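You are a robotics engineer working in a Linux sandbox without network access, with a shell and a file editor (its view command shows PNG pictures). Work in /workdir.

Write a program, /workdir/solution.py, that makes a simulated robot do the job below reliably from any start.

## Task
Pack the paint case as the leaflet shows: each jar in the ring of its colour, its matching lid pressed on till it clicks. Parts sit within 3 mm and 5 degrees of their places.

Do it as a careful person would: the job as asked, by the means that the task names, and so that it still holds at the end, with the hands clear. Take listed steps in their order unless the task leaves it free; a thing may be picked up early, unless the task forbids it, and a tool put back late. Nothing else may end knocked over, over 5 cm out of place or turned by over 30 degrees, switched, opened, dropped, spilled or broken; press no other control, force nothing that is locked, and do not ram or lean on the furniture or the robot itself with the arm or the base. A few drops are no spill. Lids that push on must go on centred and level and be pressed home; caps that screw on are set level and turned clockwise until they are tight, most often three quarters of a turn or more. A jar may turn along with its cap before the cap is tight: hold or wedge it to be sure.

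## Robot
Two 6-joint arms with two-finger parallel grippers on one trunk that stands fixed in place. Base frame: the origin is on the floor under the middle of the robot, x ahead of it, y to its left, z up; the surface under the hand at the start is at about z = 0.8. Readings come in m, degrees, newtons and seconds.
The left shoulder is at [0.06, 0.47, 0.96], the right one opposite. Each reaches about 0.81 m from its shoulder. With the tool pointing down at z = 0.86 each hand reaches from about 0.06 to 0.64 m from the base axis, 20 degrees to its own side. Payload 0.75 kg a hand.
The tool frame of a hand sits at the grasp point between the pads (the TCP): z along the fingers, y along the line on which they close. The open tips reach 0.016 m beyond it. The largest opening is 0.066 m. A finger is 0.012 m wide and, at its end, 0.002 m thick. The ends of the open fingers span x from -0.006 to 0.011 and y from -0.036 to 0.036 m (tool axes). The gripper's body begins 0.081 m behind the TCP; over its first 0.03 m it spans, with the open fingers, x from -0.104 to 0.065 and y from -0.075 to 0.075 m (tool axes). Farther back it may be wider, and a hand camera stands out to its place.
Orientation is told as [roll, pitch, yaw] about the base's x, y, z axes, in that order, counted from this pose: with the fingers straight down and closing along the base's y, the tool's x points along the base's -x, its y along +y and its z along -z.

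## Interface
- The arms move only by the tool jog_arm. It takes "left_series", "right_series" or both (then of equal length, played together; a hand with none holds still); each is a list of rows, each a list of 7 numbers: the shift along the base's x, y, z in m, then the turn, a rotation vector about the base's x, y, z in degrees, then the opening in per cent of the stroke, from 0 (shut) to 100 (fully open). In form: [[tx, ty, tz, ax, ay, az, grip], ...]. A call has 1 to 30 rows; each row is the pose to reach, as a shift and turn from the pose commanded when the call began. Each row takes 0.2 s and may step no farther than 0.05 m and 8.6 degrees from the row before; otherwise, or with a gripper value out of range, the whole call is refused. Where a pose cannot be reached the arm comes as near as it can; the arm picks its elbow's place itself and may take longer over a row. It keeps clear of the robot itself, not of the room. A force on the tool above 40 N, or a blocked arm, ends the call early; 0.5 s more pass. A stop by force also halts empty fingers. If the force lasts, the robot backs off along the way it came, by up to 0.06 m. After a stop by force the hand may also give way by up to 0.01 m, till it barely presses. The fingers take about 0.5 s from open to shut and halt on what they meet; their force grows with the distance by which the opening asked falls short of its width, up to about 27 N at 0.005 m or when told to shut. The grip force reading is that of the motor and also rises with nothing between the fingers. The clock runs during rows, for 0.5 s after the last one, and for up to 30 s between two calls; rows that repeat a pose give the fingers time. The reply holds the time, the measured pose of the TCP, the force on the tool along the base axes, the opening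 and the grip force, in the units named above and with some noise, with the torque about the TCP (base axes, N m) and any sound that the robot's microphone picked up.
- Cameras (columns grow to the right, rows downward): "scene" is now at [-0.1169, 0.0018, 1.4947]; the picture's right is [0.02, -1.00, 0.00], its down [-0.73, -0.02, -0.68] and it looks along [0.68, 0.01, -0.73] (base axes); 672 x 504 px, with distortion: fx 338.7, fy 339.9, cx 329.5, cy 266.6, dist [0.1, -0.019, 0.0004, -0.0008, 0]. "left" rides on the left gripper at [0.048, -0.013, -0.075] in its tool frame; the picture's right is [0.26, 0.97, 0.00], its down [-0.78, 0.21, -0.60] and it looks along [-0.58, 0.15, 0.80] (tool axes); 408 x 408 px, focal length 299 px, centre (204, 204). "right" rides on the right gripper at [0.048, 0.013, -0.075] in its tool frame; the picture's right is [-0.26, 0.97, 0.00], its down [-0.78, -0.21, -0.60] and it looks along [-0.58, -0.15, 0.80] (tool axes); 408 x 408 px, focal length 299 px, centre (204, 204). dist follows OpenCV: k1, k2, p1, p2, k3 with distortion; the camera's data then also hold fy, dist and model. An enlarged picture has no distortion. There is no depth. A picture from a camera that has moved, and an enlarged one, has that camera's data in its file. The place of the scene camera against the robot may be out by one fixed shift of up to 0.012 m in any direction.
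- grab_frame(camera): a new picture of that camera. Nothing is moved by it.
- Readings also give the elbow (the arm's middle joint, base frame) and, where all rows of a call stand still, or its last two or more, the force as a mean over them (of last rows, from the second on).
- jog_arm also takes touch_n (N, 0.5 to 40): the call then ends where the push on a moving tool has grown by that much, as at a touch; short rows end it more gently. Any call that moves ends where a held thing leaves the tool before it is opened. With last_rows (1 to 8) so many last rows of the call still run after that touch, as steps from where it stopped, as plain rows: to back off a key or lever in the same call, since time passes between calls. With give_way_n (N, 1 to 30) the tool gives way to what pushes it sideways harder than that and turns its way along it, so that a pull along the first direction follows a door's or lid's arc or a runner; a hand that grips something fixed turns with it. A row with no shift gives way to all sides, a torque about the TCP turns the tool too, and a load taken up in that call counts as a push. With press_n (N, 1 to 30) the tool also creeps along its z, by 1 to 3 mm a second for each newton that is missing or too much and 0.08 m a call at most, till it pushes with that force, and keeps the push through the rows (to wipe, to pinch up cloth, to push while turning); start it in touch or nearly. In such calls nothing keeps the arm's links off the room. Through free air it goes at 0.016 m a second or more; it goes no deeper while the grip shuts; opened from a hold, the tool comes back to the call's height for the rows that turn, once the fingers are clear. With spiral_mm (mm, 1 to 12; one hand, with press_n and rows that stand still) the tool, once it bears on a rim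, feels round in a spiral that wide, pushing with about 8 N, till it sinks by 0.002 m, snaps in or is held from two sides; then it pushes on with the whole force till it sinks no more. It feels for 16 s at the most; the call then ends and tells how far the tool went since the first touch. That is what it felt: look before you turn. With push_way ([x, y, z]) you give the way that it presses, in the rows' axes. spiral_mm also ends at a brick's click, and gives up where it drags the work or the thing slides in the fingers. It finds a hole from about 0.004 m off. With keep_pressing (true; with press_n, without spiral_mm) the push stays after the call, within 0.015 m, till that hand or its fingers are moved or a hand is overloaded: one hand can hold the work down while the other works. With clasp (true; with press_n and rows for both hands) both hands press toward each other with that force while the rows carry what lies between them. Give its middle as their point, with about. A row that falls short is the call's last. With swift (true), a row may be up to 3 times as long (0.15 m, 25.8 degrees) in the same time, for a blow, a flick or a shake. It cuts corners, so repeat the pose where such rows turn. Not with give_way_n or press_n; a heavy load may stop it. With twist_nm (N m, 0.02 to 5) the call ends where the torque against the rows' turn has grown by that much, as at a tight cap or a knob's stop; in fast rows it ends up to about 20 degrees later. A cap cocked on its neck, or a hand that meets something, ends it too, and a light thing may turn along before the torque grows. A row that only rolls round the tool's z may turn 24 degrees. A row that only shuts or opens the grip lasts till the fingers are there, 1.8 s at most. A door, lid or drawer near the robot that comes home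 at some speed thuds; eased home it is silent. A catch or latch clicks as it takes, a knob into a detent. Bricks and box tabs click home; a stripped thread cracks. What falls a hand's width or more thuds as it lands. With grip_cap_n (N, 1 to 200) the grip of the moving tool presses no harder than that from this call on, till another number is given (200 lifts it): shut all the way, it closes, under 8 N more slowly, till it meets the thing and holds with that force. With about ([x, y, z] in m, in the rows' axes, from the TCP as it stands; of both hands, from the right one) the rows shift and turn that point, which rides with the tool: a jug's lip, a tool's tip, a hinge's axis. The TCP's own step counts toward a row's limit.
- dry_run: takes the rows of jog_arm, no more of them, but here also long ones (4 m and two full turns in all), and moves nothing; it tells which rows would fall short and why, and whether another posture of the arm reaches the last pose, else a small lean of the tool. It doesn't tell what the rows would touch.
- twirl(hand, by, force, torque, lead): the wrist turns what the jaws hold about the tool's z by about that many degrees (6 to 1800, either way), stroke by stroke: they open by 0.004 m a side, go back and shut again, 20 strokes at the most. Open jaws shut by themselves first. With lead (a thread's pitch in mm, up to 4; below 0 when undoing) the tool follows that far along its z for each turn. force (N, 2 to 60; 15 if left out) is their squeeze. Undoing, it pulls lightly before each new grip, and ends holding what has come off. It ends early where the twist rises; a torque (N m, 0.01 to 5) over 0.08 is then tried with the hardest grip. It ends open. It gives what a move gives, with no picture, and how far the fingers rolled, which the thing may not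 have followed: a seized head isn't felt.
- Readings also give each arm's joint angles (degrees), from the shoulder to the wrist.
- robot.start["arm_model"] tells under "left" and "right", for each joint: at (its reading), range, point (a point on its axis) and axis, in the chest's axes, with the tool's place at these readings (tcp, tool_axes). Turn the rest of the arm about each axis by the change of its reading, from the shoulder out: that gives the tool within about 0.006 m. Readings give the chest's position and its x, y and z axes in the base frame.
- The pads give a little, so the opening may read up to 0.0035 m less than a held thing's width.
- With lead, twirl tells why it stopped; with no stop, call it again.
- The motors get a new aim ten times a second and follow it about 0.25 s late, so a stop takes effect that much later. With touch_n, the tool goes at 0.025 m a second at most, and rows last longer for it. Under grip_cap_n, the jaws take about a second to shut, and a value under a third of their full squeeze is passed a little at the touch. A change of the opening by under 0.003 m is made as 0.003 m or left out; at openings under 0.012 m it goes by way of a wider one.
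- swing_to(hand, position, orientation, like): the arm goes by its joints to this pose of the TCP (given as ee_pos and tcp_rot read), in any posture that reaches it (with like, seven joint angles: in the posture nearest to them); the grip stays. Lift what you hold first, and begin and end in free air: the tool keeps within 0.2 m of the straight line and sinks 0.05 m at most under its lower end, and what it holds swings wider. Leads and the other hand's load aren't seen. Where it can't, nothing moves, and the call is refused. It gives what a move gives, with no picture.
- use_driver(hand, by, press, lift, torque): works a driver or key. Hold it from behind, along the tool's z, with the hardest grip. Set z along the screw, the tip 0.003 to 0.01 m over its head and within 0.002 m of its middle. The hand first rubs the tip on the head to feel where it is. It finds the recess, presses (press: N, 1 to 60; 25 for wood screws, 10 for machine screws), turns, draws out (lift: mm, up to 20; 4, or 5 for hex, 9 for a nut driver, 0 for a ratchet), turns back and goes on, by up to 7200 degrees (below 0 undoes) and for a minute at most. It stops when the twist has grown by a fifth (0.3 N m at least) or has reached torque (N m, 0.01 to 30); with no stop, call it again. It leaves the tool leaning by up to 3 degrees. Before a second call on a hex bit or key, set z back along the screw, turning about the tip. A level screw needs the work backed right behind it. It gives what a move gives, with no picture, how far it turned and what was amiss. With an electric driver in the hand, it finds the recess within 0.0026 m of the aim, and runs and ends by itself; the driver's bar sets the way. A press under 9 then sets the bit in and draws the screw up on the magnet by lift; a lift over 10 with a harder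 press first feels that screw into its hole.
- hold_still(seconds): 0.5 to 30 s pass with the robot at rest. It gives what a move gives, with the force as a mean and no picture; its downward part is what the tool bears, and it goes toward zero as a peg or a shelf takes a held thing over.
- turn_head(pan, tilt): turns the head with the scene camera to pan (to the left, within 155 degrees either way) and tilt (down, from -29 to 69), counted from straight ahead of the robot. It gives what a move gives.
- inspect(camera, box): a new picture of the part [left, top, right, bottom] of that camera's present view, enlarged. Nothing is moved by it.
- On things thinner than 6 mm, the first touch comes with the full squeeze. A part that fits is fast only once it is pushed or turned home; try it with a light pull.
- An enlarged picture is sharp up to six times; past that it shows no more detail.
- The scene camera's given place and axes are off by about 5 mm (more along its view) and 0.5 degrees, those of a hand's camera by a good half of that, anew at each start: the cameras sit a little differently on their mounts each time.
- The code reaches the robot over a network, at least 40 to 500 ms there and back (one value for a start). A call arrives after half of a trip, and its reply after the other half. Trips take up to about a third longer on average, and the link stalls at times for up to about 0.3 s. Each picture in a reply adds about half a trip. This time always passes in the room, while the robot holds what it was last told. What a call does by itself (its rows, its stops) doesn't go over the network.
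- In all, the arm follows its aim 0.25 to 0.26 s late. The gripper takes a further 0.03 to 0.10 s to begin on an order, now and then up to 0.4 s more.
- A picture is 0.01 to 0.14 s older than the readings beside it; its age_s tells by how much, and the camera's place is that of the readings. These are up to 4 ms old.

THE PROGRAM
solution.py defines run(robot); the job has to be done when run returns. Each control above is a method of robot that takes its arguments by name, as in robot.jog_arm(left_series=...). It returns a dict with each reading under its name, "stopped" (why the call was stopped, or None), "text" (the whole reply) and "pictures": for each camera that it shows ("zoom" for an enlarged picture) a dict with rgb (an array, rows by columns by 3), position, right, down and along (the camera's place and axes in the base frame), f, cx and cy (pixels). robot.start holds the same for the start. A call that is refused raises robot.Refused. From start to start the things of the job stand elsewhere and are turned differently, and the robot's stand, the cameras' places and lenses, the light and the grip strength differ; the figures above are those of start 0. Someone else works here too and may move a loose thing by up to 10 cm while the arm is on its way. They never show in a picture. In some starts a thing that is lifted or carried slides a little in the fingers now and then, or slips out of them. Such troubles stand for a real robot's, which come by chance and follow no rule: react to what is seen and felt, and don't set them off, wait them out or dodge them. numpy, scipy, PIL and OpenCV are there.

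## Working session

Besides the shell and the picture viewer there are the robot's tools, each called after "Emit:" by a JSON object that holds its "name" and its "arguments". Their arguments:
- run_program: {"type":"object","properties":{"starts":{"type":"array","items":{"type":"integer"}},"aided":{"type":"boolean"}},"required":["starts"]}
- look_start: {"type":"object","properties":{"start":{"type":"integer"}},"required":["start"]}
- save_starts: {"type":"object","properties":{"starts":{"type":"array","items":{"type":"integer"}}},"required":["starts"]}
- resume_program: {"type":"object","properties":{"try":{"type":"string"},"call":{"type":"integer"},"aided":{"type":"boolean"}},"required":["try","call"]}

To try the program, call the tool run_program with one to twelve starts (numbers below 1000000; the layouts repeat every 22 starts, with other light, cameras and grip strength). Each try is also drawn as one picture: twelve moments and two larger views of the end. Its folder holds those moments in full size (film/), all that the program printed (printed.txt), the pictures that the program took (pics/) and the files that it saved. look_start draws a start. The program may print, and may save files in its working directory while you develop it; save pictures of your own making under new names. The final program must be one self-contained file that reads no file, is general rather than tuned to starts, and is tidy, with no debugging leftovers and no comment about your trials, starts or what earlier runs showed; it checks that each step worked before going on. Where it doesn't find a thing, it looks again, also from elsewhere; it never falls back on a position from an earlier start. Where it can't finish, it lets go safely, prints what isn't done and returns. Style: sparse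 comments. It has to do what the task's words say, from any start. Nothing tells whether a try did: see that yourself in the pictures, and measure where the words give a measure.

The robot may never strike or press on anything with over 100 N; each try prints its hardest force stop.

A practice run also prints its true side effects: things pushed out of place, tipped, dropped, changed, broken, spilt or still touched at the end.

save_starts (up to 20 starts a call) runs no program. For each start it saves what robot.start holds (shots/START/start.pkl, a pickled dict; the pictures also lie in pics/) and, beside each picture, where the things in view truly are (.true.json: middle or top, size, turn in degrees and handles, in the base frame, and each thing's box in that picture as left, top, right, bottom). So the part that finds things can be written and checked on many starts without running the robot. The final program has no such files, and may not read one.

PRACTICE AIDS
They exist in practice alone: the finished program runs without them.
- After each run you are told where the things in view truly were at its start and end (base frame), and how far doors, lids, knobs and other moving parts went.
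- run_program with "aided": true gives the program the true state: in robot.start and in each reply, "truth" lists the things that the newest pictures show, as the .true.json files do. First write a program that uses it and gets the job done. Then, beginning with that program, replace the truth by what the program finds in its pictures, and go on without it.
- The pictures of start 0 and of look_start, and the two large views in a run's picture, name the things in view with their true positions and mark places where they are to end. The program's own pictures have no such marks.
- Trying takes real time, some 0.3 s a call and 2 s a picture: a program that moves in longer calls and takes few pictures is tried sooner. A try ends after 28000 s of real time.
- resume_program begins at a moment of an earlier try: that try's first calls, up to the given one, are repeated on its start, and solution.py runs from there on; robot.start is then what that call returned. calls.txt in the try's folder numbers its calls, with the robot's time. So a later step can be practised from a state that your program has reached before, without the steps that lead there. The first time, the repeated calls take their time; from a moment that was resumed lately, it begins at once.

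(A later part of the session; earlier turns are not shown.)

```bash
cd /workdir && diff -ru keep/src_055 src | head -500
```

```text
diff -ru keep/src_055/d_vision.py src/d_vision.py
--- keep/src_055/d_vision.py	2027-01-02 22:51:53.797990532 +0000
+++ src/d_vision.py	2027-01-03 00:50:03.313997142 +0000
@@ -298,6 +298,12 @@
         hollow = ramp(np.median((np.min(wall, 0) / floor)[seen]), .85, .7) if seen.sum() > 7 else float(not closed)
         return ramp(facing, .3, .45) * (hollow if closed else (1 - hollow) * ramp(facing, .97, .9))
 
+    def bare(self, T):
+        """Whether a jar shows its mouth: a pale ring that stands out from the pigment within."""
+        ring, within = (np.array([rz(a)[0] * r + UP * 46 for a in np.arange(24) * np.pi / 12]) * MM for r in (14.7, 11))
+        ring, within = (np.sqrt(sample(self.pic.rgb, self.pic.project(carry(T, P))) + .03) for P in (ring, within))
+        return np.percentile((ring - within).max(1), 35) > .11
+
     def notched(self, T):
         """How much of a divider's notch shows as edges."""
         E, uv, normal = self.outline(T, 9999)
diff -ru keep/src_055/i_cell.py src/i_cell.py
--- keep/src_055/i_cell.py	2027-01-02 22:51:53.798059909 +0000
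+++ src/i_cell.py	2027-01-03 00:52:21.546855973 +0000
@@ -30,6 +30,12 @@
     return A @ spread([shift, shift, 4 * MM], [lean, lean, 5 * DEG]) @ A.T
 
 
+def grip_doubt(held, shift, turn):
+    """The covariance of a held thing's pose, from the play at the pads in mm and degrees."""
+    A = adjoint(inv(held) @ pose(None, PINCH))
+    return A @ spread(np.array(shift) * MM, np.array(turn) * DEG) @ A.T
+
+
 class Cell:
     """The robot and what it knows of the table."""
 
@@ -67,6 +73,9 @@
     def other(self, arm):
         return self.arms[arm is self.arms[0]]
 
+    def jar_of(self, thing):
+        return [self.things[thing.name.replace('lid', 'jar')]] if thing.kind == 'lid' else []
+
     def known(self, but=None):
         return [t for t in self.things.values() if t.known and t is not but]
 
@@ -145,7 +154,8 @@
                 slip = self.slip(thing)
                 slender = thing.kind == 'divider' and share < .6 and not (thing.holder and thing.holder is pic.arm)
                 wide = sight.locate(T, S + slip, asides=np.array([-17, -8, 8, 17] * slender) * MM)
-                if wide[2] > share + (-.03 if odd else .12) and sight.painted(T @ twist(wide[0])) > .3:
+                if (wide[2] > share + (-.03 if odd else .12) and sight.painted(T @ twist(wide[0])) > .3
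+                        and self.pinched(thing, thing.pose @ twist(wide[0]))):
                     thing.fade(1, slip)
                     S, (d, info, share) = S + slip, wide
             familiar = (thing.checked or thing is self.case) and d @ np.linalg.solve(S, d) < 5
@@ -162,25 +172,31 @@
         return verdicts
 
     def check_swing(self, pic, thing):
-        """Notices if a held thing has swung far round between the fingers."""
-        held, pinch, found = thing.value, pose(None, PINCH), []
-        for angle in np.r_[0, np.arange(-100, 101, 20)] * DEG:
-            thing.value = pinch @ pose(ry(angle)) @ inv(pinch) @ held
+        """Notices if a held thing has swung round between the fingers. A lid's outline fits well even then."""
+        held, pinch, found, lid = thing.value, pose(None, PINCH), [], thing.kind == 'lid'
+        for angle in (0, -15, 15, -35, 35, -55, 55, -77, 77, -100, 100):
+            thing.value = pinch @ pose(ry(angle * DEG)) @ inv(pinch) @ held
             found.append(self.judge(pic, thing, thing.pose))
-            if found[0][0] > .5 * found[0][1]:
+            if found[0][0] > .5 * found[0][1] and angle >= 15 * lid:
                 break
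         thing.value = held
         merit, most, B = max(found, key=lambda f: f[0])
         note(self, 'swing', thing, pic.arm, found)
-        if merit > max(found[0][0] + .15, .4 * most):
+        if merit > max(found[0][0] + (.09 if lid else .15), .4 * most):
             thing.value = inv(pic.arm.pose) @ B
             thing.fade(0, self.slip(thing) * .5 ** 2)
 
+    def pinched(self, thing, B):
+        """Whether a thing at this pose would be between the fingers that hold it, if any do."""
+        if thing.holder not in self.arms:
+            return True
+        X = carry(inv(B) @ thing.holder.pose, PINCH)
+        return bool(((X > thing.shape.lo - 6 * MM) & (X < thing.shape.hi + 6 * MM)).all())
+
     def slip(self, thing):
         """How far a thing may have been shifted unnoticed and still be recognised."""
         if thing.holder in self.arms:
-            A = adjoint(inv(thing.value) @ pose(None, PINCH))
-            return A @ spread(np.array([3, .5, 4]) * MM, np.array([2, 9, 2]) * DEG) @ A.T
+            return grip_doubt(thing.value, [3, .25, 4], [2, 9, 2])
         if thing.kind == 'divider' and thing.upright:
             return spread(4 * MM, np.array([.5, 1.5, 6]) * DEG)
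         return spread(4 * MM, 6 * DEG) if thing.grips else spread([5 * MM, 5 * MM, 0], [0, 0, 1.5 * DEG])
@@ -246,12 +262,16 @@
         merit = most * share * sight.painted(T, held) ** .5 * (1 - .5 * shape.round * sight.spilt(T))
         if thing.name == 'cup' and tilt(eye @ T) > 40 * DEG and not held:
             merit *= 1 - .4 * sight.reversed(T)
-        return merit * (1 - .4 * self.contrary(sight, thing, T)), most, eye @ T
+        return merit * (1 - .4 * self.contrary(sight, thing, T)) * self.pinched(thing, eye @ T), most, eye @ T
 
     def contrary(self, sight, thing, T):
-        """How much a lid that has left a hand seems to lie the other way up."""
-        loose = thing.kind == 'lid' and thing.home is not None and thing.holder not in self.arms and not thing.fast
-        return sight.inside_out(T) if loose else 0.0
+        """How much a lid that has left a hand seems to be just its jar's top, or to lie the other way up."""
+        if thing.kind != 'lid' or thing.home is None or thing.holder in self.arms:
+            return 0.0
+        jar = inv(self.eye(sight.pic)[0]) @ self.jar_of(thing)[0].pose
+        if np.linalg.norm(carry(inv(jar) @ T, thing.shape.middle) - UP * 40 * MM) < 15 * MM and sight.bare(jar):
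+            return 1.0
+        return 0.0 if thing.fast else sight.inside_out(T)
 
     def in_case(self, xy):
         return (abs(carry(inv(self.case.pose), np.r_[xy, TABLE])[:2]) < self.case.shape.hi[:2]).all()
@@ -276,6 +296,7 @@
             away += ramp(sample(barren, self.map.project(carry(back @ B, thing.shape.cloud[::8])) / 2).mean(), .3, .8)
             if thing.kind == 'divider':  # seen edge-on, it is like any strip
                 away += ramp(abs(unit(carry(inv(B), self.head.value[:3, 3]))[1]), .35, .1) * (tilt(B) > 15 * DEG)
+            away += .6 * (thing.kind == 'jar' and abs(tilt(B) - 138 * DEG) < 25 * DEG)  # it would tip over
             return .2 * away + .08 * min(refuted, 2) + self.in_case(xy) * (.3 if thing.home is None else .08)
         return stray
 
diff -ru keep/src_055/j_job.py src/j_job.py
--- keep/src_055/j_job.py	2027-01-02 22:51:53.798113257 +0000
+++ src/j_job.py	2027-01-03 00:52:21.546075445 +0000
@@ -38,9 +38,6 @@
         self.route, self.origin, self.outlook, self.leeway = None, None, 0, 1.9 * MM
         self.mishaps = Trouble, robot.Refused, ValueError, IndexError, cv2.error
 
-    def jar_of(self, thing):
-        return [self.things[thing.name.replace('lid', 'jar')]] if thing.kind == 'lid' else []
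-
     def mate(self, thing):
         """The part in the case that a thing has to fit onto, if any."""
         mates = [self.things['pale divider']] if thing.name == 'dark divider' else self.jar_of(thing)
@@ -127,10 +124,12 @@
         raise Trouble(f'the {arm.name} camera does not show the case')
 
     def lose(self, thing):
-        """Forgets where a thing is; if it was near its place, it may well be in it."""
-        near = gap(thing.pose, self.goal(thing))[0] < .08
+        """Forgets where a thing is; if it was near its place, it may well be in it, a jar also cocked."""
+        goal = self.goal(thing)
+        near = gap(thing.pose, goal)[0] < .08
         thing.forget()
-        thing.hints = [self.goal(thing)] * int(near)
+        cocked = [goal @ S @ pose(rx(30 * DEG), (0, 4 * MM, 10 * MM)) for S in spins(thing)[::6] if thing.kind == 'jar']
+        thing.hints = [goal] + cocked if near else []
 
     def doubtful(self, thing):
         return not thing.checked and (not thing.upright or thing.last is not None)
@@ -209,6 +208,11 @@
         near = [t for t in self.known(thing) if t.grips and not t.holder and gap(t.pose, thing.pose)[0] < .075]
         thing.fade(1, self.slip(thing) * .2 ** 2)
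         if not self.observe(pic, thing, *near)[0]:
+            if thing.kind == 'lid' and thing.home is not None:
+                B = overturned(thing.shape, thing.pose)
+                thing.put(B, rest_doubt(B, 2 * MM), thing.holder)
+                if self.observe(pic, thing)[0]:
+                    raise Trouble(f'the {thing.name} lies the other way up')
             thing.shunned.append(arm.pose)
             thing.forget(refuted=not thing.checked)
             raise Lost(f'the {thing.name} is not where it was')
@@ -274,7 +278,7 @@
         self.observe(self.hand_picture(arm), thing)
 
     def take(self, arm, thing, B):
-        thing.put(B, spread(1 * MM, 1.2 * DEG), arm)
+        thing.put(B, grip_doubt(inv(arm.pose) @ B, [1, .3, 1], 1.2), arm)
         thing.fast, thing.home = False, B if thing.home is None else thing.home
         arm.load, arm.hold, arm.tries = thing, arm.width, 0
         arm.anchor(arm.slack)
@@ -285,7 +289,8 @@
         note(self, 'meeting', thing, giver, B, tool)
         self.travel(giver, B @ inv(thing.value))
         self.check_hold(giver)
-        if thing.kind == 'divider' and giver.tries < 4 and not self.check_notch(giver):
+        edgewise = thing.kind == 'divider' and giver.width > 20 * MM
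+        if edgewise and giver.tries < 4 and not self.check_notch(giver):
             return
         taker.grip = min(width + 2 * PASSING, OPEN)
         self.travel(taker, backed(thing.pose @ tool, 60 * MM))
@@ -380,6 +385,12 @@
         """Sets the held thing down on free wood or where it came from, even if it hangs lower than it seems to."""
         thing, terrain = arm.load, self.terrain()
         stops = [(self.origin, RELAY + 1)] + self.spare_spots(thing, terrain, True)
+        # Failing those, it is left leaning as low as the hand can get it, to settle by itself.
+        xy = carry(self.origin, thing.shape.middle)[:2]
+        for yaw, lean, roll in itertools.product((0, np.pi), LEANS[:15], (-.5, .5)):
+            R = pointing(heading(self.origin[:, 0]) + yaw, lean) @ rx(roll) @ thing.value[:3, :3]
+            B = resting(thing.shape, R, xy, self.ground(xy))
+            stops.append((B, BLOCKED + (carry(B, thing.shape.middle)[2] - TABLE) / MM))
         cost, stop, spin = best_stop(arm, stops, terrain)
         for doubt in (12, 45, 90):
             if arm.load and cost < NEVER:
@@ -389,7 +400,7 @@
         thing = arm.load
         aim = Aim(place, (.9 if thing.kind == 'divider' else 1.3) * MM)
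         catches = np.array(CATCHES.get(thing.name) or CATCHES[thing.kind]) * MM
-        self.travel(arm, aim.at(catches[0] + 14 * MM) @ inv(thing.value))
+        self.travel(arm, aim.at(catches[0] + 18 * MM) @ inv(thing.value))
         self.check_hold(arm)
         self.look(arm, thing)
         arm.clicked = False
@@ -405,6 +416,9 @@
             raise Trouble(f'the {thing.name} does not go in')
         if thing.kind == 'lid':
             self.press(arm, 3, lambda: self.misfit(thing)[1])
+            if self.misfit(thing)[1] < -MM and not arm.clicked:
+                thing.fade(1, self.slip(thing))
+                raise Trouble(f'the {thing.name} has not met its jar')
         elif thing.kind == 'tool':
             self.centre(arm, place)
         else:
```

```bash
cd /workdir && cat src/j_job.py | head -470
```

```text
# ---------------------------------------------------------------- the job

STEPS = [['pale divider'], ['dark divider'], ['muller'], ['bottle'], ['cup'], ['soap'],
         [c + ' jar' for c in RINGS], [c + ' lid' for c in RINGS]]
LID_SEAT = 37
# Heights above its place at which a part can catch on the way down, in mm.
CATCHES = {'pale divider': [RIM - FLOOR], 'dark divider': [40, RIM - FLOOR, 20], 'tool': [40],
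           'jar': [INSERT - FLOOR], 'lid': [46 - LID_SEAT]}


class Lost(Trouble):
    """A thing is not where it was believed to be."""


class Aim:
    """Where to try next to get a thing in, given where it has caught so far."""
    GRID = np.mgrid[-16:17, -16:17].reshape(2, -1).T * .25 * MM

    def __init__(self, place, play):
        self.place, self.play, self.drift = place, play, np.zeros(2)
        away = np.hypot(*self.GRID.T) / MM
        self.odds = np.exp(-away ** 2) + .15 * np.exp(-(away / 2.5) ** 2)

    def at(self, height):
        return shifted(self.place(), np.r_[self.GRID[self.odds.argmax()] - self.drift, height])

    def missed(self, B):
        miss = (B - self.place())[:2, 3]
        self.drift = np.clip(self.drift + .3 * (miss - self.GRID[self.odds.argmax()]), -MM, MM)
        self.odds = self.odds * (1 - .8 * np.exp(-((self.GRID - miss) ** 2).sum(1) / self.play ** 2))


class Packer(Cell):
    def __init__(self, robot):
        super().__init__(robot)
        self.route, self.origin, self.outlook, self.leeway = None, None, 0, 1.9 * MM
        self.mishaps = Trouble, robot.Refused, ValueError, IndexError, cv2.error

    def mate(self, thing):
        """The part in the case that a thing has to fit onto, if any."""
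        mates = [self.things['pale divider']] if thing.name == 'dark divider' else self.jar_of(thing)
        return [t for t in mates if t.holder is self.case]

    def goal(self, thing):
        """Where a thing belongs. It goes by its mate, once that stands in the case."""
        word = thing.name.split()[0]
        xy = (CROSSING, 0) if thing.kind == 'divider' else BAYS.get(word) or RINGS[word]
        place = np.r_[xy, FLOOR + LID_SEAT * (thing.kind == 'lid')] * MM
        for mate in self.mate(thing):
            off = carry(mate.value, UP * mate.shape.hi[2] * .9)[:2] - place[:2]
            share, most = (1, 1.2 * MM) if thing.kind == 'lid' else (.7, .6 * MM)
            place[:2] += np.clip(share * off, -most, most)
        return self.case.pose @ pose(rz(np.pi / 2 * (word == 'dark')), place)

    def misfit(self, thing):
        """How far a thing is from its place: sideways, upward and in angle."""
        E = inv(self.goal(thing)) @ thing.pose
        shift = carry(E, thing.shape.middle) - thing.shape.middle
        yaw = wrap(heading(E[:, 0]) * thing.turns) / max(thing.turns, 1)
        return np.hypot(*shift[:2]), shift[2], np.hypot(tilt(E), yaw)

    def placed(self, thing):
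        if not thing.known or thing.holder in self.arms:
            return False
        aside, above, askew = self.misfit(thing)
        if thing.kind == 'lid':
            return aside < 3 * MM and above < 6 * MM and askew < 9 * DEG
        return (aside < (self.leeway if thing.kind == 'tool' else 2.6 * MM)
                and above < (3 if thing.kind == 'divider' else 5) * MM and askew < 4.5 * DEG)

    def done(self, thing):
        if thing.kind == 'lid':
            return thing.fast and thing.known and self.misfit(thing)[0] < 8 * MM
        return thing.fast or self.placed(thing)

    def snap(self, lid, clicked):
        for thing in [lid] + self.jar_of(lid):
            thing.fast = clicked

    # ------------------------------------------------------------ looking

    def begin(self):
        for arm in self.arms:
            self.calibrate(self.picture([self.robot.start['pictures'][arm.name]], arm))
            self.park(arm)
        for tilt_down in (50, 56, 44):
            self.aim_head(0, tilt_down)
            self.survey()
            if self.find_case():
                break
        else:
            raise Trouble('the case was not found')
        self.balance(self.map)
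        self.draw_map(self.map.shots)
        self.outset = self.map.thumbnail()
        self.take_stock(anew=False)
        for arm in self.arms:
            self.get_bearings(arm)
        for thing in self.things.values():
            if thing.grips and (not thing.known or self.doubtful(thing)):
                self.attempt(self.seek, thing)

    def aim_head(self, pan, tilt_down):
        self.robot.turn_head(pan=pan, tilt=tilt_down)
        self.overview = self.robot.grab_frame(camera='scene')['pictures']['scene']
        self.head.reset(camera_pose(self.overview), spread(8 * MM, .4 * DEG))

    def get_bearings(self, arm):
        """Learns the errors of an arm from views of the case."""
        sightings = 0
        for yaw in (15, 65, 40, -10, 90):
            point = carry(self.case.pose, np.array([-40 + 20 * arm.side, 0, INSERT]) * MM)
            pic = self.view(arm, point, arm.side * yaw * DEG)
            if not sightings:  # the first correction is too large for one linear step
                doubts = self.belief.P.copy()
                self.observe(pic, self.case)
                self.belief.P = doubts
            sightings += bool(self.observe(pic, self.case)[0])
            if sightings == 2:
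                self.balance(pic)
                return self.park(arm)
        raise Trouble(f'the {arm.name} camera does not show the case')

    def lose(self, thing):
        """Forgets where a thing is; if it was near its place, it may well be in it, a jar also cocked."""
        goal = self.goal(thing)
        near = gap(thing.pose, goal)[0] < .08
        thing.forget()
        cocked = [goal @ S @ pose(rx(30 * DEG), (0, 4 * MM, 10 * MM)) for S in spins(thing)[::6] if thing.kind == 'jar']
        thing.hints = [goal] + cocked if near else []

    def doubtful(self, thing):
        return not thing.checked and (not thing.upright or thing.last is not None)

    def seek(self, thing):
        """Looks for a thing with the hands' cameras: where it seems to be, where it was, and along the table."""
        if thing.known:
            thing.hints, thing.holder, thing.known = [thing.pose] + thing.hints, None, False
        stray, spots = self.straying(thing), []
        along = [self.case.pose @ pose(None, (u, v, 0)) for u in (-.27, .25, -.42, .38, 0) for v in (-.06, .07)]
        likely = [B[:2, 3] for B in thing.hints] + ([] if thing.last is None else [thing.last])
        for xy in likely + [B[:2, 3] for B in sorted(along, key=stray)]:
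            if all(np.linalg.norm(xy - other) > 50 * MM for other in spots):
                spots.append(xy)
        for xy in spots[:1] + spots:
            arm = self.arms[int(xy[1] < 0)]
            self.park(self.other(arm))
            self.outlook = (self.outlook + 50) % 110
            if self.search(self.view(arm, np.r_[xy, TABLE + .02], arm.side * (self.outlook - 30) * DEG), thing):
                return
        thing.refuted += [B[:2, 3] for B in thing.hints[:1]]
        raise Lost(f'the {thing.name} was not found')

    def look(self, arm, thing, scene=True):
        """Checks the case and a thing in or over it, with the hand's camera and from above."""
        things = [self.case] + [mate for mate in self.mate(thing) if thing.holder is arm] + [thing]
        self.case.loosen([.2 * MM, .2 * MM, 0], [0, 0, .05 * DEG])
        if thing.holder is arm:
            thing.fade(1, self.slip(thing) * .1 ** 2)
        verdicts = [self.observe(self.hand_picture(arm), *things)]
        if scene or not all(verdicts[0]):
            verdicts.append(self.observe(self.scene_picture(thing.pose[:3, 3], .11), *things))
        if not any(v[0] for v in verdicts):
            raise Lost('the case is not where it was')
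        if not any(v[-1] for v in verdicts):
            if thing.holder is not arm:
                self.lose(thing)
            raise Lost(f'the {thing.name} is not to be seen')

    # ------------------------------------------------------------ taking

    def plan(self, thing):
        terrain = self.terrain(thing, *self.jar_of(thing))
        stops = [(self.goal(thing), 0)]
        route = Route(self.arms, thing, stops, terrain)
        held = thing.holder in self.arms
        if thing.kind != 'divider' and (route.next_stop(thing.holder) if held else route.start())[0] > RELAY + 1:
            if not held:
                self.survey()
            spots = self.spare_spots(thing, terrain, tilt(thing.pose) > 40 * DEG)
            route = Route(self.arms, thing, stops + spots, terrain)
        return route

    def spare_spots(self, thing, terrain, lying):
        """Poses on free wood in which a thing can be set down for a while, each with its cost."""
        reach = thing.shape.hi[0] + (12 if lying else 8) * MM
        u, v = np.mgrid[-.5:.51:.02, -.135:.1:.015].reshape(2, -1)
        outside = (abs(u) > .17 + reach) | (abs(v) > .085 + reach)
        rim = reach * np.array([rz(a)[0] for a in np.arange(12) * np.pi / 6])
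        free = [(self.roughness(X[:2], reach + 6 * MM) + 2 * (terrain.far[terrain.cell(X + rim)] > 0).mean(), X[:2])
                for X in carry(self.case.pose, np.c_[u, v, 0 * u][outside])
                if not terrain.wide[terrain.cell(X + rim)].any()]
        spots = []
        for rough, xy in sorted(free, key=lambda f: f[0]):
            if rough < 1 and all(np.linalg.norm(xy - other) > 45 * MM for _, other in spots):
                spots.append((rough, xy))
        turns = [(rz(heading(self.case.pose[:, 0]) + k * np.pi / 6), 0) for k in range(3 if thing.turns else 1)]
        turns += [(rz(k * np.pi / 4) @ rx(np.pi / 2), ROLLING * (thing.kind == 'lid')) for k in range(8 * lying)]
        turns += [(rx(np.pi), 0)] if lying and thing.reversible else []
        return [(resting(thing.shape, R, xy, TABLE), RELAY + rough + toll)
                for rough, xy in spots[:30] for R, toll in turns]

    def sight_for_grasp(self, arm, thing, number):
        """Sees a thing with the hand's camera and gives the tool's pose for a grasp of it."""
        pic = self.hand_picture(arm)
        near = [t for t in self.known(thing) if t.grips and not t.holder and gap(t.pose, thing.pose)[0] < .075]
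        thing.fade(1, self.slip(thing) * .2 ** 2)
        if not self.observe(pic, thing, *near)[0]:
            if thing.kind == 'lid' and thing.home is not None:
                B = overturned(thing.shape, thing.pose)
                thing.put(B, rest_doubt(B, 2 * MM), thing.holder)
                if self.observe(pic, thing)[0]:
                    raise Trouble(f'the {thing.name} lies the other way up')
            thing.shunned.append(arm.pose)
            thing.forget(refuted=not thing.checked)
            raise Lost(f'the {thing.name} is not where it was')
        if thing.upright or slant(thing.pose) < 6 * DEG:
            pivot, up = pose(None, thing.shape.middle * (1.8 if thing.kind == 'divider' else 1)), thing.pose[2, :3]
            thing.value = thing.value @ pivot @ pose(aligning(UP * np.sign(up[2]), up)) @ inv(pivot)
        costs, tools = rate(arm, thing, thing.pose, TAKE, self.terrain(thing, *self.jar_of(thing)))
        turns = np.array([gap(T, arm.pose)[1] for T in tools[number]])
        spin = np.argmin(costs[number] + 3 * turns)
        if costs[number, spin] > NEVER or turns[spin] > 45 * DEG:
            raise Trouble(f'the {thing.name} has to be taken in another way')
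        return tools[number, spin]

    def approach(self, arm, thing, T, stages):
        """Brings the fingers to some millimetres short of a grasp, stage by stage, and notes what they bump into."""
        for short in stages:
            try:
                arm.straight(backed(T, short * MM), (8 if short > 20 else 5 if short else 2) * MM, free=short > 0)
                lag = (T - arm.pose)[:3, 3] @ T[:3, 2] - short * MM
            except Trouble:
                lag = np.inf
            note(self, 'lag', thing, arm, short, lag)
            if lag > (8.5 if short > 20 or len(thing.bumps) > 3 else 5.5) * MM:
                thing.bumps.append(carry(arm.pose, hand_points(arm.width)[:16]))
                thing.shunned += [T] * (short > 0)
                thing.loosen(2 * MM, 3 * DEG)
                raise Trouble(f'something is in the way of the fingers at the {thing.name}')

    def fetch(self, thing):
        self.route = self.plan(thing)
        cost, arm, number = self.route.start()
        grasp = thing.grips[number]
        note(self, 'fetch', thing, arm, cost, grasp)
        if cost > 2 * CROWDED and not thing.checked:
            return self.seek(thing)
        if cost > BLOCKED:
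            thing.forget(refuted=True)
            raise Lost(f'the {thing.name} is out of reach')
        self.park(self.other(arm))
        costs, tools = rate(arm, thing, thing.pose, TAKE, self.route.terrain)
        arm.grip = min(grasp.width + 2 * TAKE, OPEN)
        self.hover(arm, backed(tools[number, costs[number].argmin()], 60 * MM))
        for stages in ((50, 39, 28), (20, 13, 6, 0)) if cost > CROWDED else ((28,), (18, 6, 0)):
            T = self.sight_for_grasp(arm, thing, number)
            self.approach(arm, thing, T, stages)
        note(self, 'grasp', thing, arm, T)
        if not arm.grips(grasp.width):
            empty = arm.width < arm.grip + 1.5 * MM
            arm.squeeze(grasp.width + 2 * TAKE)
            thing.shunned.append(T)
            if empty:
                thing.forget(refuted=True)
                raise Lost(f'the fingers found no {thing.name}')
            thing.loosen(3 * MM, 5 * DEG)
            raise Trouble(f'the fingers did not close well on the {thing.name}')
        self.origin = T @ inv(grasp.tool)
        overhung = not thing.holder and self.route.terrain.far[self.route.terrain.cell(T[:3, 3])] > TABLE + .098
        self.take(arm, thing, self.origin)
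        arm.straight(raised(backed(arm.pose, 30 * MM), 15 * MM) if overhung else raised(arm.pose, 45 * MM), 5 * MM)
        self.check_hold(arm)
        thing.bumps = []
        thing.fade(1, self.slip(thing) * .3 ** 2)
        self.observe(self.hand_picture(arm), thing)

    def take(self, arm, thing, B):
        thing.put(B, grip_doubt(inv(arm.pose) @ B, [1, .3, 1], 1.2), arm)
        thing.fast, thing.home = False, B if thing.home is None else thing.home
        arm.load, arm.hold, arm.tries = thing, arm.width, 0
        arm.anchor(arm.slack)

    def hand_over(self, giver, B, tool, width):
        """Passes a fallen thing to the other hand, which takes it in the proper way."""
        thing, taker = giver.load, self.other(giver)
        note(self, 'meeting', thing, giver, B, tool)
        self.travel(giver, B @ inv(thing.value))
        self.check_hold(giver)
        edgewise = thing.kind == 'divider' and giver.width > 20 * MM
        if edgewise and giver.tries < 4 and not self.check_notch(giver):
            return
        taker.grip = min(width + 2 * PASSING, OPEN)
        self.travel(taker, backed(thing.pose @ tool, 60 * MM))
        try:
            for short in (30, 15, 0):
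                if not self.observe(self.hand_picture(taker), thing)[0]:
                    raise Trouble(f'the {taker.name} camera does not show the {thing.name}')
                taker.straight(backed(thing.pose @ tool, short * MM), 5 * MM)
            if not taker.grips(width):
                raise Trouble(f'the {taker.name} hand has missed the {thing.name}')
            giver.load = None
            self.take(taker, thing, taker.pose @ inv(tool))
        finally:
            thing.shunned += [taker.pose] * (not taker.load)
            empty = giver if taker.load else taker
            empty.squeeze(empty.width + 3 * TAKE)
            empty.anchor(empty.slack)
            empty.straight(backed(empty.pose, 60 * MM), 6 * MM)
            self.park(empty)
        self.check_hold(taker)
        thing.fade(1, self.slip(thing) * .3 ** 2)
        self.observe(self.hand_picture(taker), thing)

    def check_notch(self, arm):
        """Tells if the held divider's notch is where it is believed to be; if not, puts the belief right."""
        thing, lead = arm.load, 0
        for pic in self.hand_picture(arm), self.scene_picture(carry(thing.pose, thing.shape.middle), .09):
            thing.fade(1, self.slip(thing) * .3 ** 2)
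            self.observe(pic, thing)
            T = inv(self.eye(pic)[0]) @ thing.pose
            sight = self.sight(pic, thing, T)
            lead += sight.notched(T) - sight.notched(overturned(thing.shape, T))
            note(self, 'notch', thing, arm, lead)
        if lead < 0:
            thing.put(overturned(thing.shape, thing.pose), spread(1 * MM, 1.2 * DEG), arm)
        return lead >= 0

    def check_hold(self, arm):
        thing = arm.load
        if arm.width < max(arm.hold - 6 * MM, arm.grip + 1.5 * MM):
            arm.load = None
            self.lose(thing)
            raise Lost(f'the {thing.name} has slipped from the fingers')

    # ------------------------------------------------------------ putting

    def deliver(self, arm):
        thing = arm.load
        cost, stop, spin = self.route.next_stop(arm)
        if cost > NEVER or stop == 0 and cost > RELAY + 2:
            self.route = self.plan(thing)
            cost, stop, spin = self.route.next_stop(arm)
        note(self, 'deliver', thing, arm, cost, stop)
        arm.tries += 1
        weary = arm.tries > 3 and thing.kind != 'divider'
        by_hand = cost > self.route.by_hand[self.arms.index(arm)] and not weary
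        if meeting := by_hand and self.route.meeting(arm, self.other(arm)):
            self.hand_over(arm, *meeting)
        elif cost > NEVER or weary:
            self.put_aside(arm)
            raise Trouble(f'the {thing.name} has to be taken in another way')
        elif stop == 0:
            self.insert(arm, lambda: self.goal(thing) @ spin)
        else:
            self.set_down(arm, self.route.stops[stop][0] @ spin)

    def carry_to(self, arm, B, step=2.5 * MM, free=False):
        """Moves the held thing straight to a pose; returns how far above that it stays."""
        arm.straight(B @ inv(arm.load.value), step, free)
        self.check_hold(arm)
        return arm.load.pose[2, 3] - B[2, 3]

    def arrive(self, arm, B):
        arm.follow(arm.run_up(B @ inv(arm.load.value), -UP, 8 * MM))
        self.check_hold(arm)

    def set_down(self, arm, B, doubt=BOARD + 4 * MM):
        thing = arm.load
        self.travel(arm, raised(B, doubt + 18 * MM) @ inv(thing.value))
        self.check_hold(arm)
        self.observe(self.hand_picture(arm), self.case, thing)
        self.observe(self.scene_picture(thing.pose[:3, 3], .11), thing)
        self.arrive(arm, raised(B, doubt + 3 * MM))
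        self.sink(arm, lambda: B, doubt)
        self.release(arm, None)
        if not self.observe(self.hand_picture(arm), thing)[0]:
            thing.forget()
            thing.hints = [B]
            raise Lost(f'the {thing.name} has not stayed where it was set down')

    def put_aside(self, arm):
        """Sets the held thing down on free wood or where it came from, even if it hangs lower than it seems to."""
        thing, terrain = arm.load, self.terrain()
        stops = [(self.origin, RELAY + 1)] + self.spare_spots(thing, terrain, True)
        # Failing those, it is left leaning as low as the hand can get it, to settle by itself.
        xy = carry(self.origin, thing.shape.middle)[:2]
        for yaw, lean, roll in itertools.product((0, np.pi), LEANS[:15], (-.5, .5)):
            R = pointing(heading(self.origin[:, 0]) + yaw, lean) @ rx(roll) @ thing.value[:3, :3]
            B = resting(thing.shape, R, xy, self.ground(xy))
            stops.append((B, BLOCKED + (carry(B, thing.shape.middle)[2] - TABLE) / MM))
        cost, stop, spin = best_stop(arm, stops, terrain)
        for doubt in (12, 45, 90):
            if arm.load and cost < NEVER:
                self.attempt(self.set_down, arm, stops[stop][0] @ spin, doubt * MM)

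    def insert(self, arm, place):
        thing = arm.load
        aim = Aim(place, (.9 if thing.kind == 'divider' else 1.3) * MM)
        catches = np.array(CATCHES.get(thing.name) or CATCHES[thing.kind]) * MM
        self.travel(arm, aim.at(catches[0] + 18 * MM) @ inv(thing.value))
        self.check_hold(arm)
        self.look(arm, thing)
        arm.clicked = False
        for attempt in range(12):
            self.arrive(arm, aim.at(catches[0] + 4 * MM))
            if thing.kind == 'divider' or attempt % 2 == 0:
                self.look(arm, thing)
            if self.enter(arm, aim, catches):
                break
            self.carry_to(arm, raised(thing.pose, catches[0] + 6 * MM - self.misfit(thing)[1]), 4 * MM)
        else:
            thing.shunned.append(arm.pose)
            raise Trouble(f'the {thing.name} does not go in')
        if thing.kind == 'lid':
            self.press(arm, 3, lambda: self.misfit(thing)[1])
            if self.misfit(thing)[1] < -MM and not arm.clicked:
                thing.fade(1, self.slip(thing))
                raise Trouble(f'the {thing.name} has not met its jar')
        elif thing.kind == 'tool':
            self.centre(arm, place)
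        else:
            self.sink(arm, place)
        self.release(arm, self.case)
        if thing.kind == 'lid':
            thing.put(raised(place(), 1.5 * MM), spread([.7 * MM, .7 * MM, 1.5 * MM], 2 * DEG), self.case)
            self.snap(thing, arm.clicked)
        elif thing.kind == 'tool':
            B = thing.pose
            standing = pose(aligning(B[:3, 2], UP) @ B[:3, :3], np.r_[B[:2, 3], place()[2, 3]])
            thing.put(standing, spread([1.3 * MM, 1.3 * MM, .3 * MM], [.3 * DEG, .3 * DEG, 1.5 * DEG]), self.case)
        self.look(arm, thing, scene=False)
        note(self, 'placed', thing, arm)

    def enter(self, arm, aim, catches):
        """Lowers the held thing gently past each edge on which it can catch; tells if it got by them all."""
        thing = arm.load
        self.arrive(arm, aim.at(catches[0] + 3 * MM))
        note(self, 'ready', thing, arm)
        for number, catch in enumerate(catches):
            # The dark divider's last catch is the notch; a miss there says nothing about the grooves.
            aim, tries = (copy.copy(aim), 6) if number == 2 else (aim, 1)
            for again in range(tries):
                if again or self.misfit(thing)[1] > catch + 7 * MM:
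                    self.carry_to(arm, aim.at(catch + 3 * MM), free=True)
                stuck = self.carry_to(arm, aim.at(catch - 3.5 * MM)) > 2 * MM
                note(self, 'peck', thing, arm, catch, stuck)
                if not stuck or arm.clicked:
                    break
                aim.missed(thing.pose)
            else:
                return False
            if thing.kind == 'divider' and catch < 30 * MM:
                thing.fade(1, self.slip(thing) * .2 ** 2)
                self.look(arm, thing)
                ends = carry(thing.pose, np.outer([-1, 1], [thing.shape.hi[0], 0, 0]))[:, 2]
                note(self, 'ends', thing, arm, ends - aim.at(catch)[2, 3])
                if ends.max() > aim.at(catch)[2, 3] - 1 * MM:
                    return False
        return True

    def sink(self, arm, place, doubt=4 * MM):
        """Lowers the held thing until it stands on ground that is no more than doubt above its place."""
        thing = arm.load
        target = height = thing.pose[2, 3] - place()[2, 3]
        while True:
            target = max(target - 14 * MM, doubt - MM) if target > doubt + MM else target - 3 * MM
            lag, before = self.carry_to(arm, raised(place(), target)), height
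```

```bash
cd /workdir && cat src/h_plan.py; cat dev/flat3.py
```

```text
# ---------------------------------------------------------------- planning

NEVER, BLOCKED, ROLLING, HANDOVER, CROWDED, RELAY = 1e3, 70, 24, 8, 6, 3
TAKE, LET_GO, PASSING = 6 * MM, 4 * MM, 11 * MM
LEANS = np.array([0] + [sign * a for a in (8, 16, 24, 32, 40, 48, 56, 70, 80, 90, 100, 112) for sign in (1, -1)]) * DEG


class Terrain:
    """The heights of what stands on the table, widened by three margins."""
    CELL, LAYER, CORNER, CELLS = 2 * MM, 15 * MM, np.array([0, -.9]), np.array([480, 900])

    def __init__(self, clouds):
        z = np.zeros(self.CELLS, np.float32)
        for X in clouds:
            np.maximum.at(z, self.cell(X), X[:, 2])
        self.tight, self.wide, self.far = (
            cv2.dilate(z, cv2.getStructuringElement(cv2.MORPH_ELLIPSE if n > 3 else cv2.MORPH_RECT, (n, n)))
            for n in (3, 9, 25))

    def cell(self, X):
        ij = ((X[..., :2] - self.CORNER) / self.CELL).astype(int)
        return tuple(np.moveaxis(np.clip(ij, 0, self.CELLS - 1), -1, 0))

    def depth(self):
        """For each layer of height, how far sideways a cell lies inside what stands there."""
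        return np.array([cv2.distanceTransform((self.wide > TABLE + k * self.LAYER).astype(np.uint8), cv2.DIST_L2, 3)
                         for k in range(8)]) * self.CELL

    def shortfall(self, X):
        """How much higher these points would have to be to clear all that stands near them."""
        return (np.maximum(self.far[self.cell(X)], TABLE + .03) - X[..., 2]).max()

    def cost(self, T, width, ground):
        """How badly the gripper crowds things at these poses."""
        P = hand_points(width)
        X = P @ T[:, :3, :3].transpose(0, 2, 1) + T[:, None, :3, 3]
        cell, z, body = self.cell(X), X[..., 2], P[:, 2] < -.065
        hard = np.where(body, self.wide[cell] + 3 * MM, self.tight[cell]) - z
        layer = np.clip((z - TABLE) / self.LAYER, 0, 7).astype(int)
        hard = np.minimum(hard, self.depth[(layer, *cell)] - 5 * MM * ~body)
        soft = np.where(body, self.far[cell] + 12 * MM, self.wide[cell] + 2 * MM) - z
        low = (ground + np.where(body, 12 * MM, 1 * MM) - z).max(1)
        hard = np.maximum(hard.max(1), 3 * low)
        return (ramp(soft.max(1), 0, 10 * MM) * 1.5 + ramp(low, -1.5 * MM, 0) * .3 + (low > 2.5 * MM) * NEVER
                + (hard > 0) * (CROWDED + 1000 * hard))


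def strain(arm, T):
    """How awkward these tool poses are for an arm."""
    q, span = arm.solve(T)
    inside = ((q > RANGES[:, 0] + 5 * DEG) & (q < RANGES[:, 1] - 5 * DEG)).all(-1)
    ok = inside & (span < STRETCH - .002) & (span > .22) & (q[..., 4] > 10 * DEG) & (abs(q[..., 3]) < 130 * DEG)
    lean = np.arccos(np.clip(-T[..., 2, 2], -1, 1))
    return (NEVER * ~ok + 1.5 * ramp(span, .545, STRETCH) ** 2 + 2 * ramp(q[..., 4], 35 * DEG, 10 * DEG) ** 2
            + .3 * (q[..., 5] / np.pi) ** 2 + (q[..., 5] / np.pi) ** 8 + .4 * (lean / (30 * DEG)) ** 2)


def backed(T, distance):
    return shifted(T, -T[..., :3, 2] * distance)


def spins(thing):
    n = thing.turns or 36
    return np.array([pose(rz(2 * np.pi * k / n)) for k in range(n)])


def levelled(thing, B):
    """A round thing's pose, turned about its axis so that its y lies level."""
    return B if thing.turns or slant(B) < DEG else B @ pose(rz(heading(B[2])))


def ground_under(thing, B):
    """How high the wood beside a resting thing may be: one that leans does so on a board's edge."""
    lowest = carry(B, thing.shape.cloud)[:, 2].min()
    if thing.kind == 'divider':
        return min(lowest, TABLE + BOARD) - 2 * MM
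    return lowest + (BOARD - MM) * (slant(B) > 7 * DEG)


class Grasp:
    """A way to hold a thing, but for a turn about the thing's axis. A frame makes it one for a fallen thing."""

    def __init__(self, along, height, width, penalty, lean, frame=None):
        R = pointing(0, lean)
        self.tool = pose(R, np.array([along, 0, height]) * MM - R @ PINCH)
        self.width, self.makeshift = width * MM, frame is not None
        if self.makeshift:
            self.tool = frame @ self.tool
        self.cost = penalty + .3 * min(abs(lean) / (30 * DEG), 2) ** 2


def ease(arm, T, opening, terrain, ground):
    """The cost of bringing the gripper to each of these poses."""
    cost = np.maximum(strain(arm, T), strain(arm, raised(backed(T, 25 * MM), 20 * MM)) - .5) + 3 * T[..., 2, 1] ** 2
    ok = cost < NEVER
    if ok.any():
        cost[ok] += terrain.cost(T[ok], min(opening, OPEN), ground)
    return cost


def reluctance(thing, T):
    """The cost of turning the tool in a way that has gone wrong with this thing before."""
    return sum(1.2 * ramp((T[..., :3, :3] * S[:3, :3]).sum((-2, -1)), 2.2, 3) for S in thing.shunned[-3:])


def rate(arm, thing, B, margin, terrain):
    """The cost of each grasp, in each of its spins, of a thing that rests at B; and the tool's poses."""
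    tools = levelled(thing, B) @ spins(thing) @ np.array([g.tool for g in thing.grips])[:, None]
    widths, costs = np.array([g.width for g in thing.grips]), np.zeros(tools.shape[:2])
    for width in set(widths):
        costs[widths == width] = ease(arm, tools[widths == width], width + 2 * margin, terrain, ground_under(thing, B))
    return costs + reluctance(thing, tools), tools


def best_stop(arm, stops, terrain):
    """Of some poses with their tolls, the cheapest for the thing as it is held: its cost, number and spin."""
    thing = arm.load
    opening, total = arm.width + 2 * LET_GO, np.zeros((len(stops), len(spins(thing))))
    for k, (B, toll) in enumerate(stops):
        T = B @ spins(thing) @ inv(thing.value)
        total[k] = toll + reluctance(thing, T) + ease(arm, T, opening, terrain, ground_under(thing, B) - 1.5 * MM)
    stop, spin = np.unravel_index(total.argmin(), total.shape)
    return total.min(), stop, spins(thing)[spin]


class Route:
    """The cheapest way for a thing to the first of some stops; at the others it may be set down and taken anew."""

    def __init__(self, arms, thing, stops, terrain):
        self.arms, self.thing, self.stops, self.terrain = arms, thing, stops, terrain
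        self.own = np.array([g.cost for g in thing.grips])
        rates = np.array([[rate(arm, thing, B, LET_GO, terrain)[0].min(1) for arm in arms] for B, _ in stops])
        tolls = np.array([toll for _, toll in stops])
        self.resting = np.where(np.arange(len(stops)) == 0, 0, np.inf)
        for _ in range(4):
            self.held = (rates + self.resting[:, None, None]).min(0)
            self.resting[1:] = (tolls + (rates + self.own + self.held).min((1, 2)))[1:]
        toll = HANDOVER if thing.kind == 'divider' else HANDOVER + 2 * CROWDED if thing.reversible else np.inf
        in_the_way = np.array([thing.reversible and g.tool[2, 2] < .3 for g in thing.grips])
        for _ in range(2):
            self.by_hand = (self.own + self.held).min(1)[::-1] + toll
            self.held = np.minimum(self.held, self.by_hand[:, None] + NEVER * in_the_way)

    def start(self):
        """The cost of the whole way from where the thing rests, the arm that takes it and the grasp's number."""
        total = self.own + self.held + [rate(arm, self.thing, self.thing.pose, TAKE, self.terrain)[0].min(1)
                                        for arm in self.arms]
        a, g = np.unravel_index(total.argmin(), total.shape)
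        return total.min(), self.arms[a], g

    def next_stop(self, arm):
        return best_stop(arm, [(B, rest) for (B, _), rest in zip(self.stops, self.resting)], self.terrain)

    def meeting(self, giver, taker):
        """A pose in the air at which the thing can change hands; the taker's tool in its frame, and the width there."""
        thing, hold, goal = self.thing, inv(self.thing.value), self.stops[0][0]
        if thing.shape.round:
            turns = [rx(roll * DEG) @ S[:3, :3] for roll in (65, 90, 115) for S in spins(thing)[::3]]
        else:
            turns = [ry(pitch * DEG) @ rx(roll * DEG) for pitch in (-15, 0, 15) for roll in (-45, -25, 0, 25, 45)]
        places = np.array([pose(rz(yaw * DEG) @ R, (x, y, TABLE + .19 + .04 * thing.shape.round))
                           for yaw in range(0, 360, 15) for R in turns for x in (.32, .4, .46) for y in (-.05, .05)])

        def effort(arm, T, opening):
            return ease(arm, T, opening, self.terrain, TABLE + .1) + strain(arm, backed(T, 70 * MM)) / 4

        giving = effort(giver, places @ hold, OPEN)
        giving += 3 * ramp(goal[0, 3] - places[:, 0, 3], .05, .2)  # over the table, in case it slips
        easiest = np.argsort(giving)[:400]
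        places, giving = places[easiest], giving[easiest]
        hand, found = KDTree(carry(hold, hand_points(giver.width + 2 * TAKE))), []
        for grasp, onward in zip(thing.grips, self.own + self.held[self.arms.index(taker)]):
            opening = min(grasp.width + 2 * PASSING, OPEN)
            for tool in () if grasp.makeshift else spins(thing)[::1 + 2 * thing.shape.round] @ grasp.tool:
                clear = hand.query(carry(tool, hand_points(opening)))[0].min()
                if clear > (18 if thing.shape.round else 24) * MM:
                    costs = (giving + effort(taker, places @ tool, opening) + reluctance(thing, places @ tool)
                             + onward + 2 * ramp(clear, 45 * MM, 24 * MM))
                    found += [(costs[k], places[k], tool, grasp.width) for k in [costs.argmin()] if costs[k] < BLOCKED]
        return min(found, key=lambda f: f[0])[1:] if found else None
VERB[0]=1; SAVE[0]=0
del STEPS[2:]
class Enough(BaseException): pass
_deliver = Packer.deliver; DROPPED = {}
def snapshot(P, pic, thing, tag):
    who = lambda h: None if h is None else h.name
    pickle.dump(dict(P=P.belief.P, values=[p.value for p in P.belief.parts], arms=[(a.q, a.width) for a in P.arms],
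        things={n: (t.known, who(t.holder), t.checked, t.last, t.home, t.fast) for n, t in P.things.items()}, gains={who(k): v for k, v in P.gains.items()},
        map=P.map.shots, first=FIRST[0], pic=pic.shots if pic.arm else None, arm=who(pic.arm), name=thing.name, hints=thing.hints, refuted=thing.refuted, truth=P.robot.truth[thing.name], start=P.robot.start, overview=P.overview), open(f'snap_{tag}.bin', 'wb'))
FIRST = []
_ts = Packer.take_stock
def take_stock(self, anew=True):
    FIRST.append(FIRST[0] if FIRST else self.map.shots); _ts(self, anew)
Packer.take_stock = take_stock
RNG = []
def deliver(self, arm):
    thing = arm.load
    if not RNG: RNG.append(np.random.default_rng(SEED + int(abs(self.robot.start['left_ee_pos'][0]) * 1e4) + int(self.robot.truth['case']['centre'][0] * 1e3))); RNG.append('dark divider' if RNG[0].random() < DARK else 'pale divider')
    rng, victim = RNG
    if thing.name == victim and not DROPPED:
        DROPPED[0] = self.robot.n
        way = (self.goal(thing) - thing.pose)[:3, 3] * [1, 1, 0]
        T = shifted(arm.pose, way * rng.uniform(0, .3) + [rng.uniform(-.012, .012), 0, rng.uniform(0.0, .05)])
        T[:3, :3] = rot(rng.normal(0, 4, 3) * DEG) @ rot(thing.pose[:3, 0] * rng.choice([-1, 1]) * rng.uniform(6, 14) * DEG) @ T[:3, :3]
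        self.travel(arm, T); arm.squeeze(.03); self.robot.hold_still(seconds=1)
        arm.load = None; self.lose(thing)
        raise Lost('dropped')
    _deliver(self, arm)
Packer.deliver = deliver
_search = Packer.search
def search(self, pic, thing):
    if DROPPED and thing.name == RNG[1]:
        t = self.robot.truth[thing.name]; print(' TRUE', thing.name, t['centre'], t['yaw'], t['tilt'], t['foot_top_z'], t['call'])
        snapshot(self, pic, thing, self.robot.n)
    r = _search(self, pic, thing)
    if DROPPED and r: print(' GOT', carry(thing.pose, thing.shape.middle) * 1e3, round(heading(thing.pose[:, 0]) / DEG), round(tilt(thing.pose) / DEG))
    return r
Packer.search = search
_adv = Packer.advance
def advance(self, thing):
    if self.robot.n > (DROPPED[0] + 120 if DROPPED else 130) or DROPPED and thing.name != RNG[1]: raise Enough
    _adv(self, thing)
Packer.advance = advance
SEED, DARK = 0, .35
_work = Packer.work
def work(self):
    try: _work(self)
    except Enough: print('ENOUGH')
Packer.work = work
```

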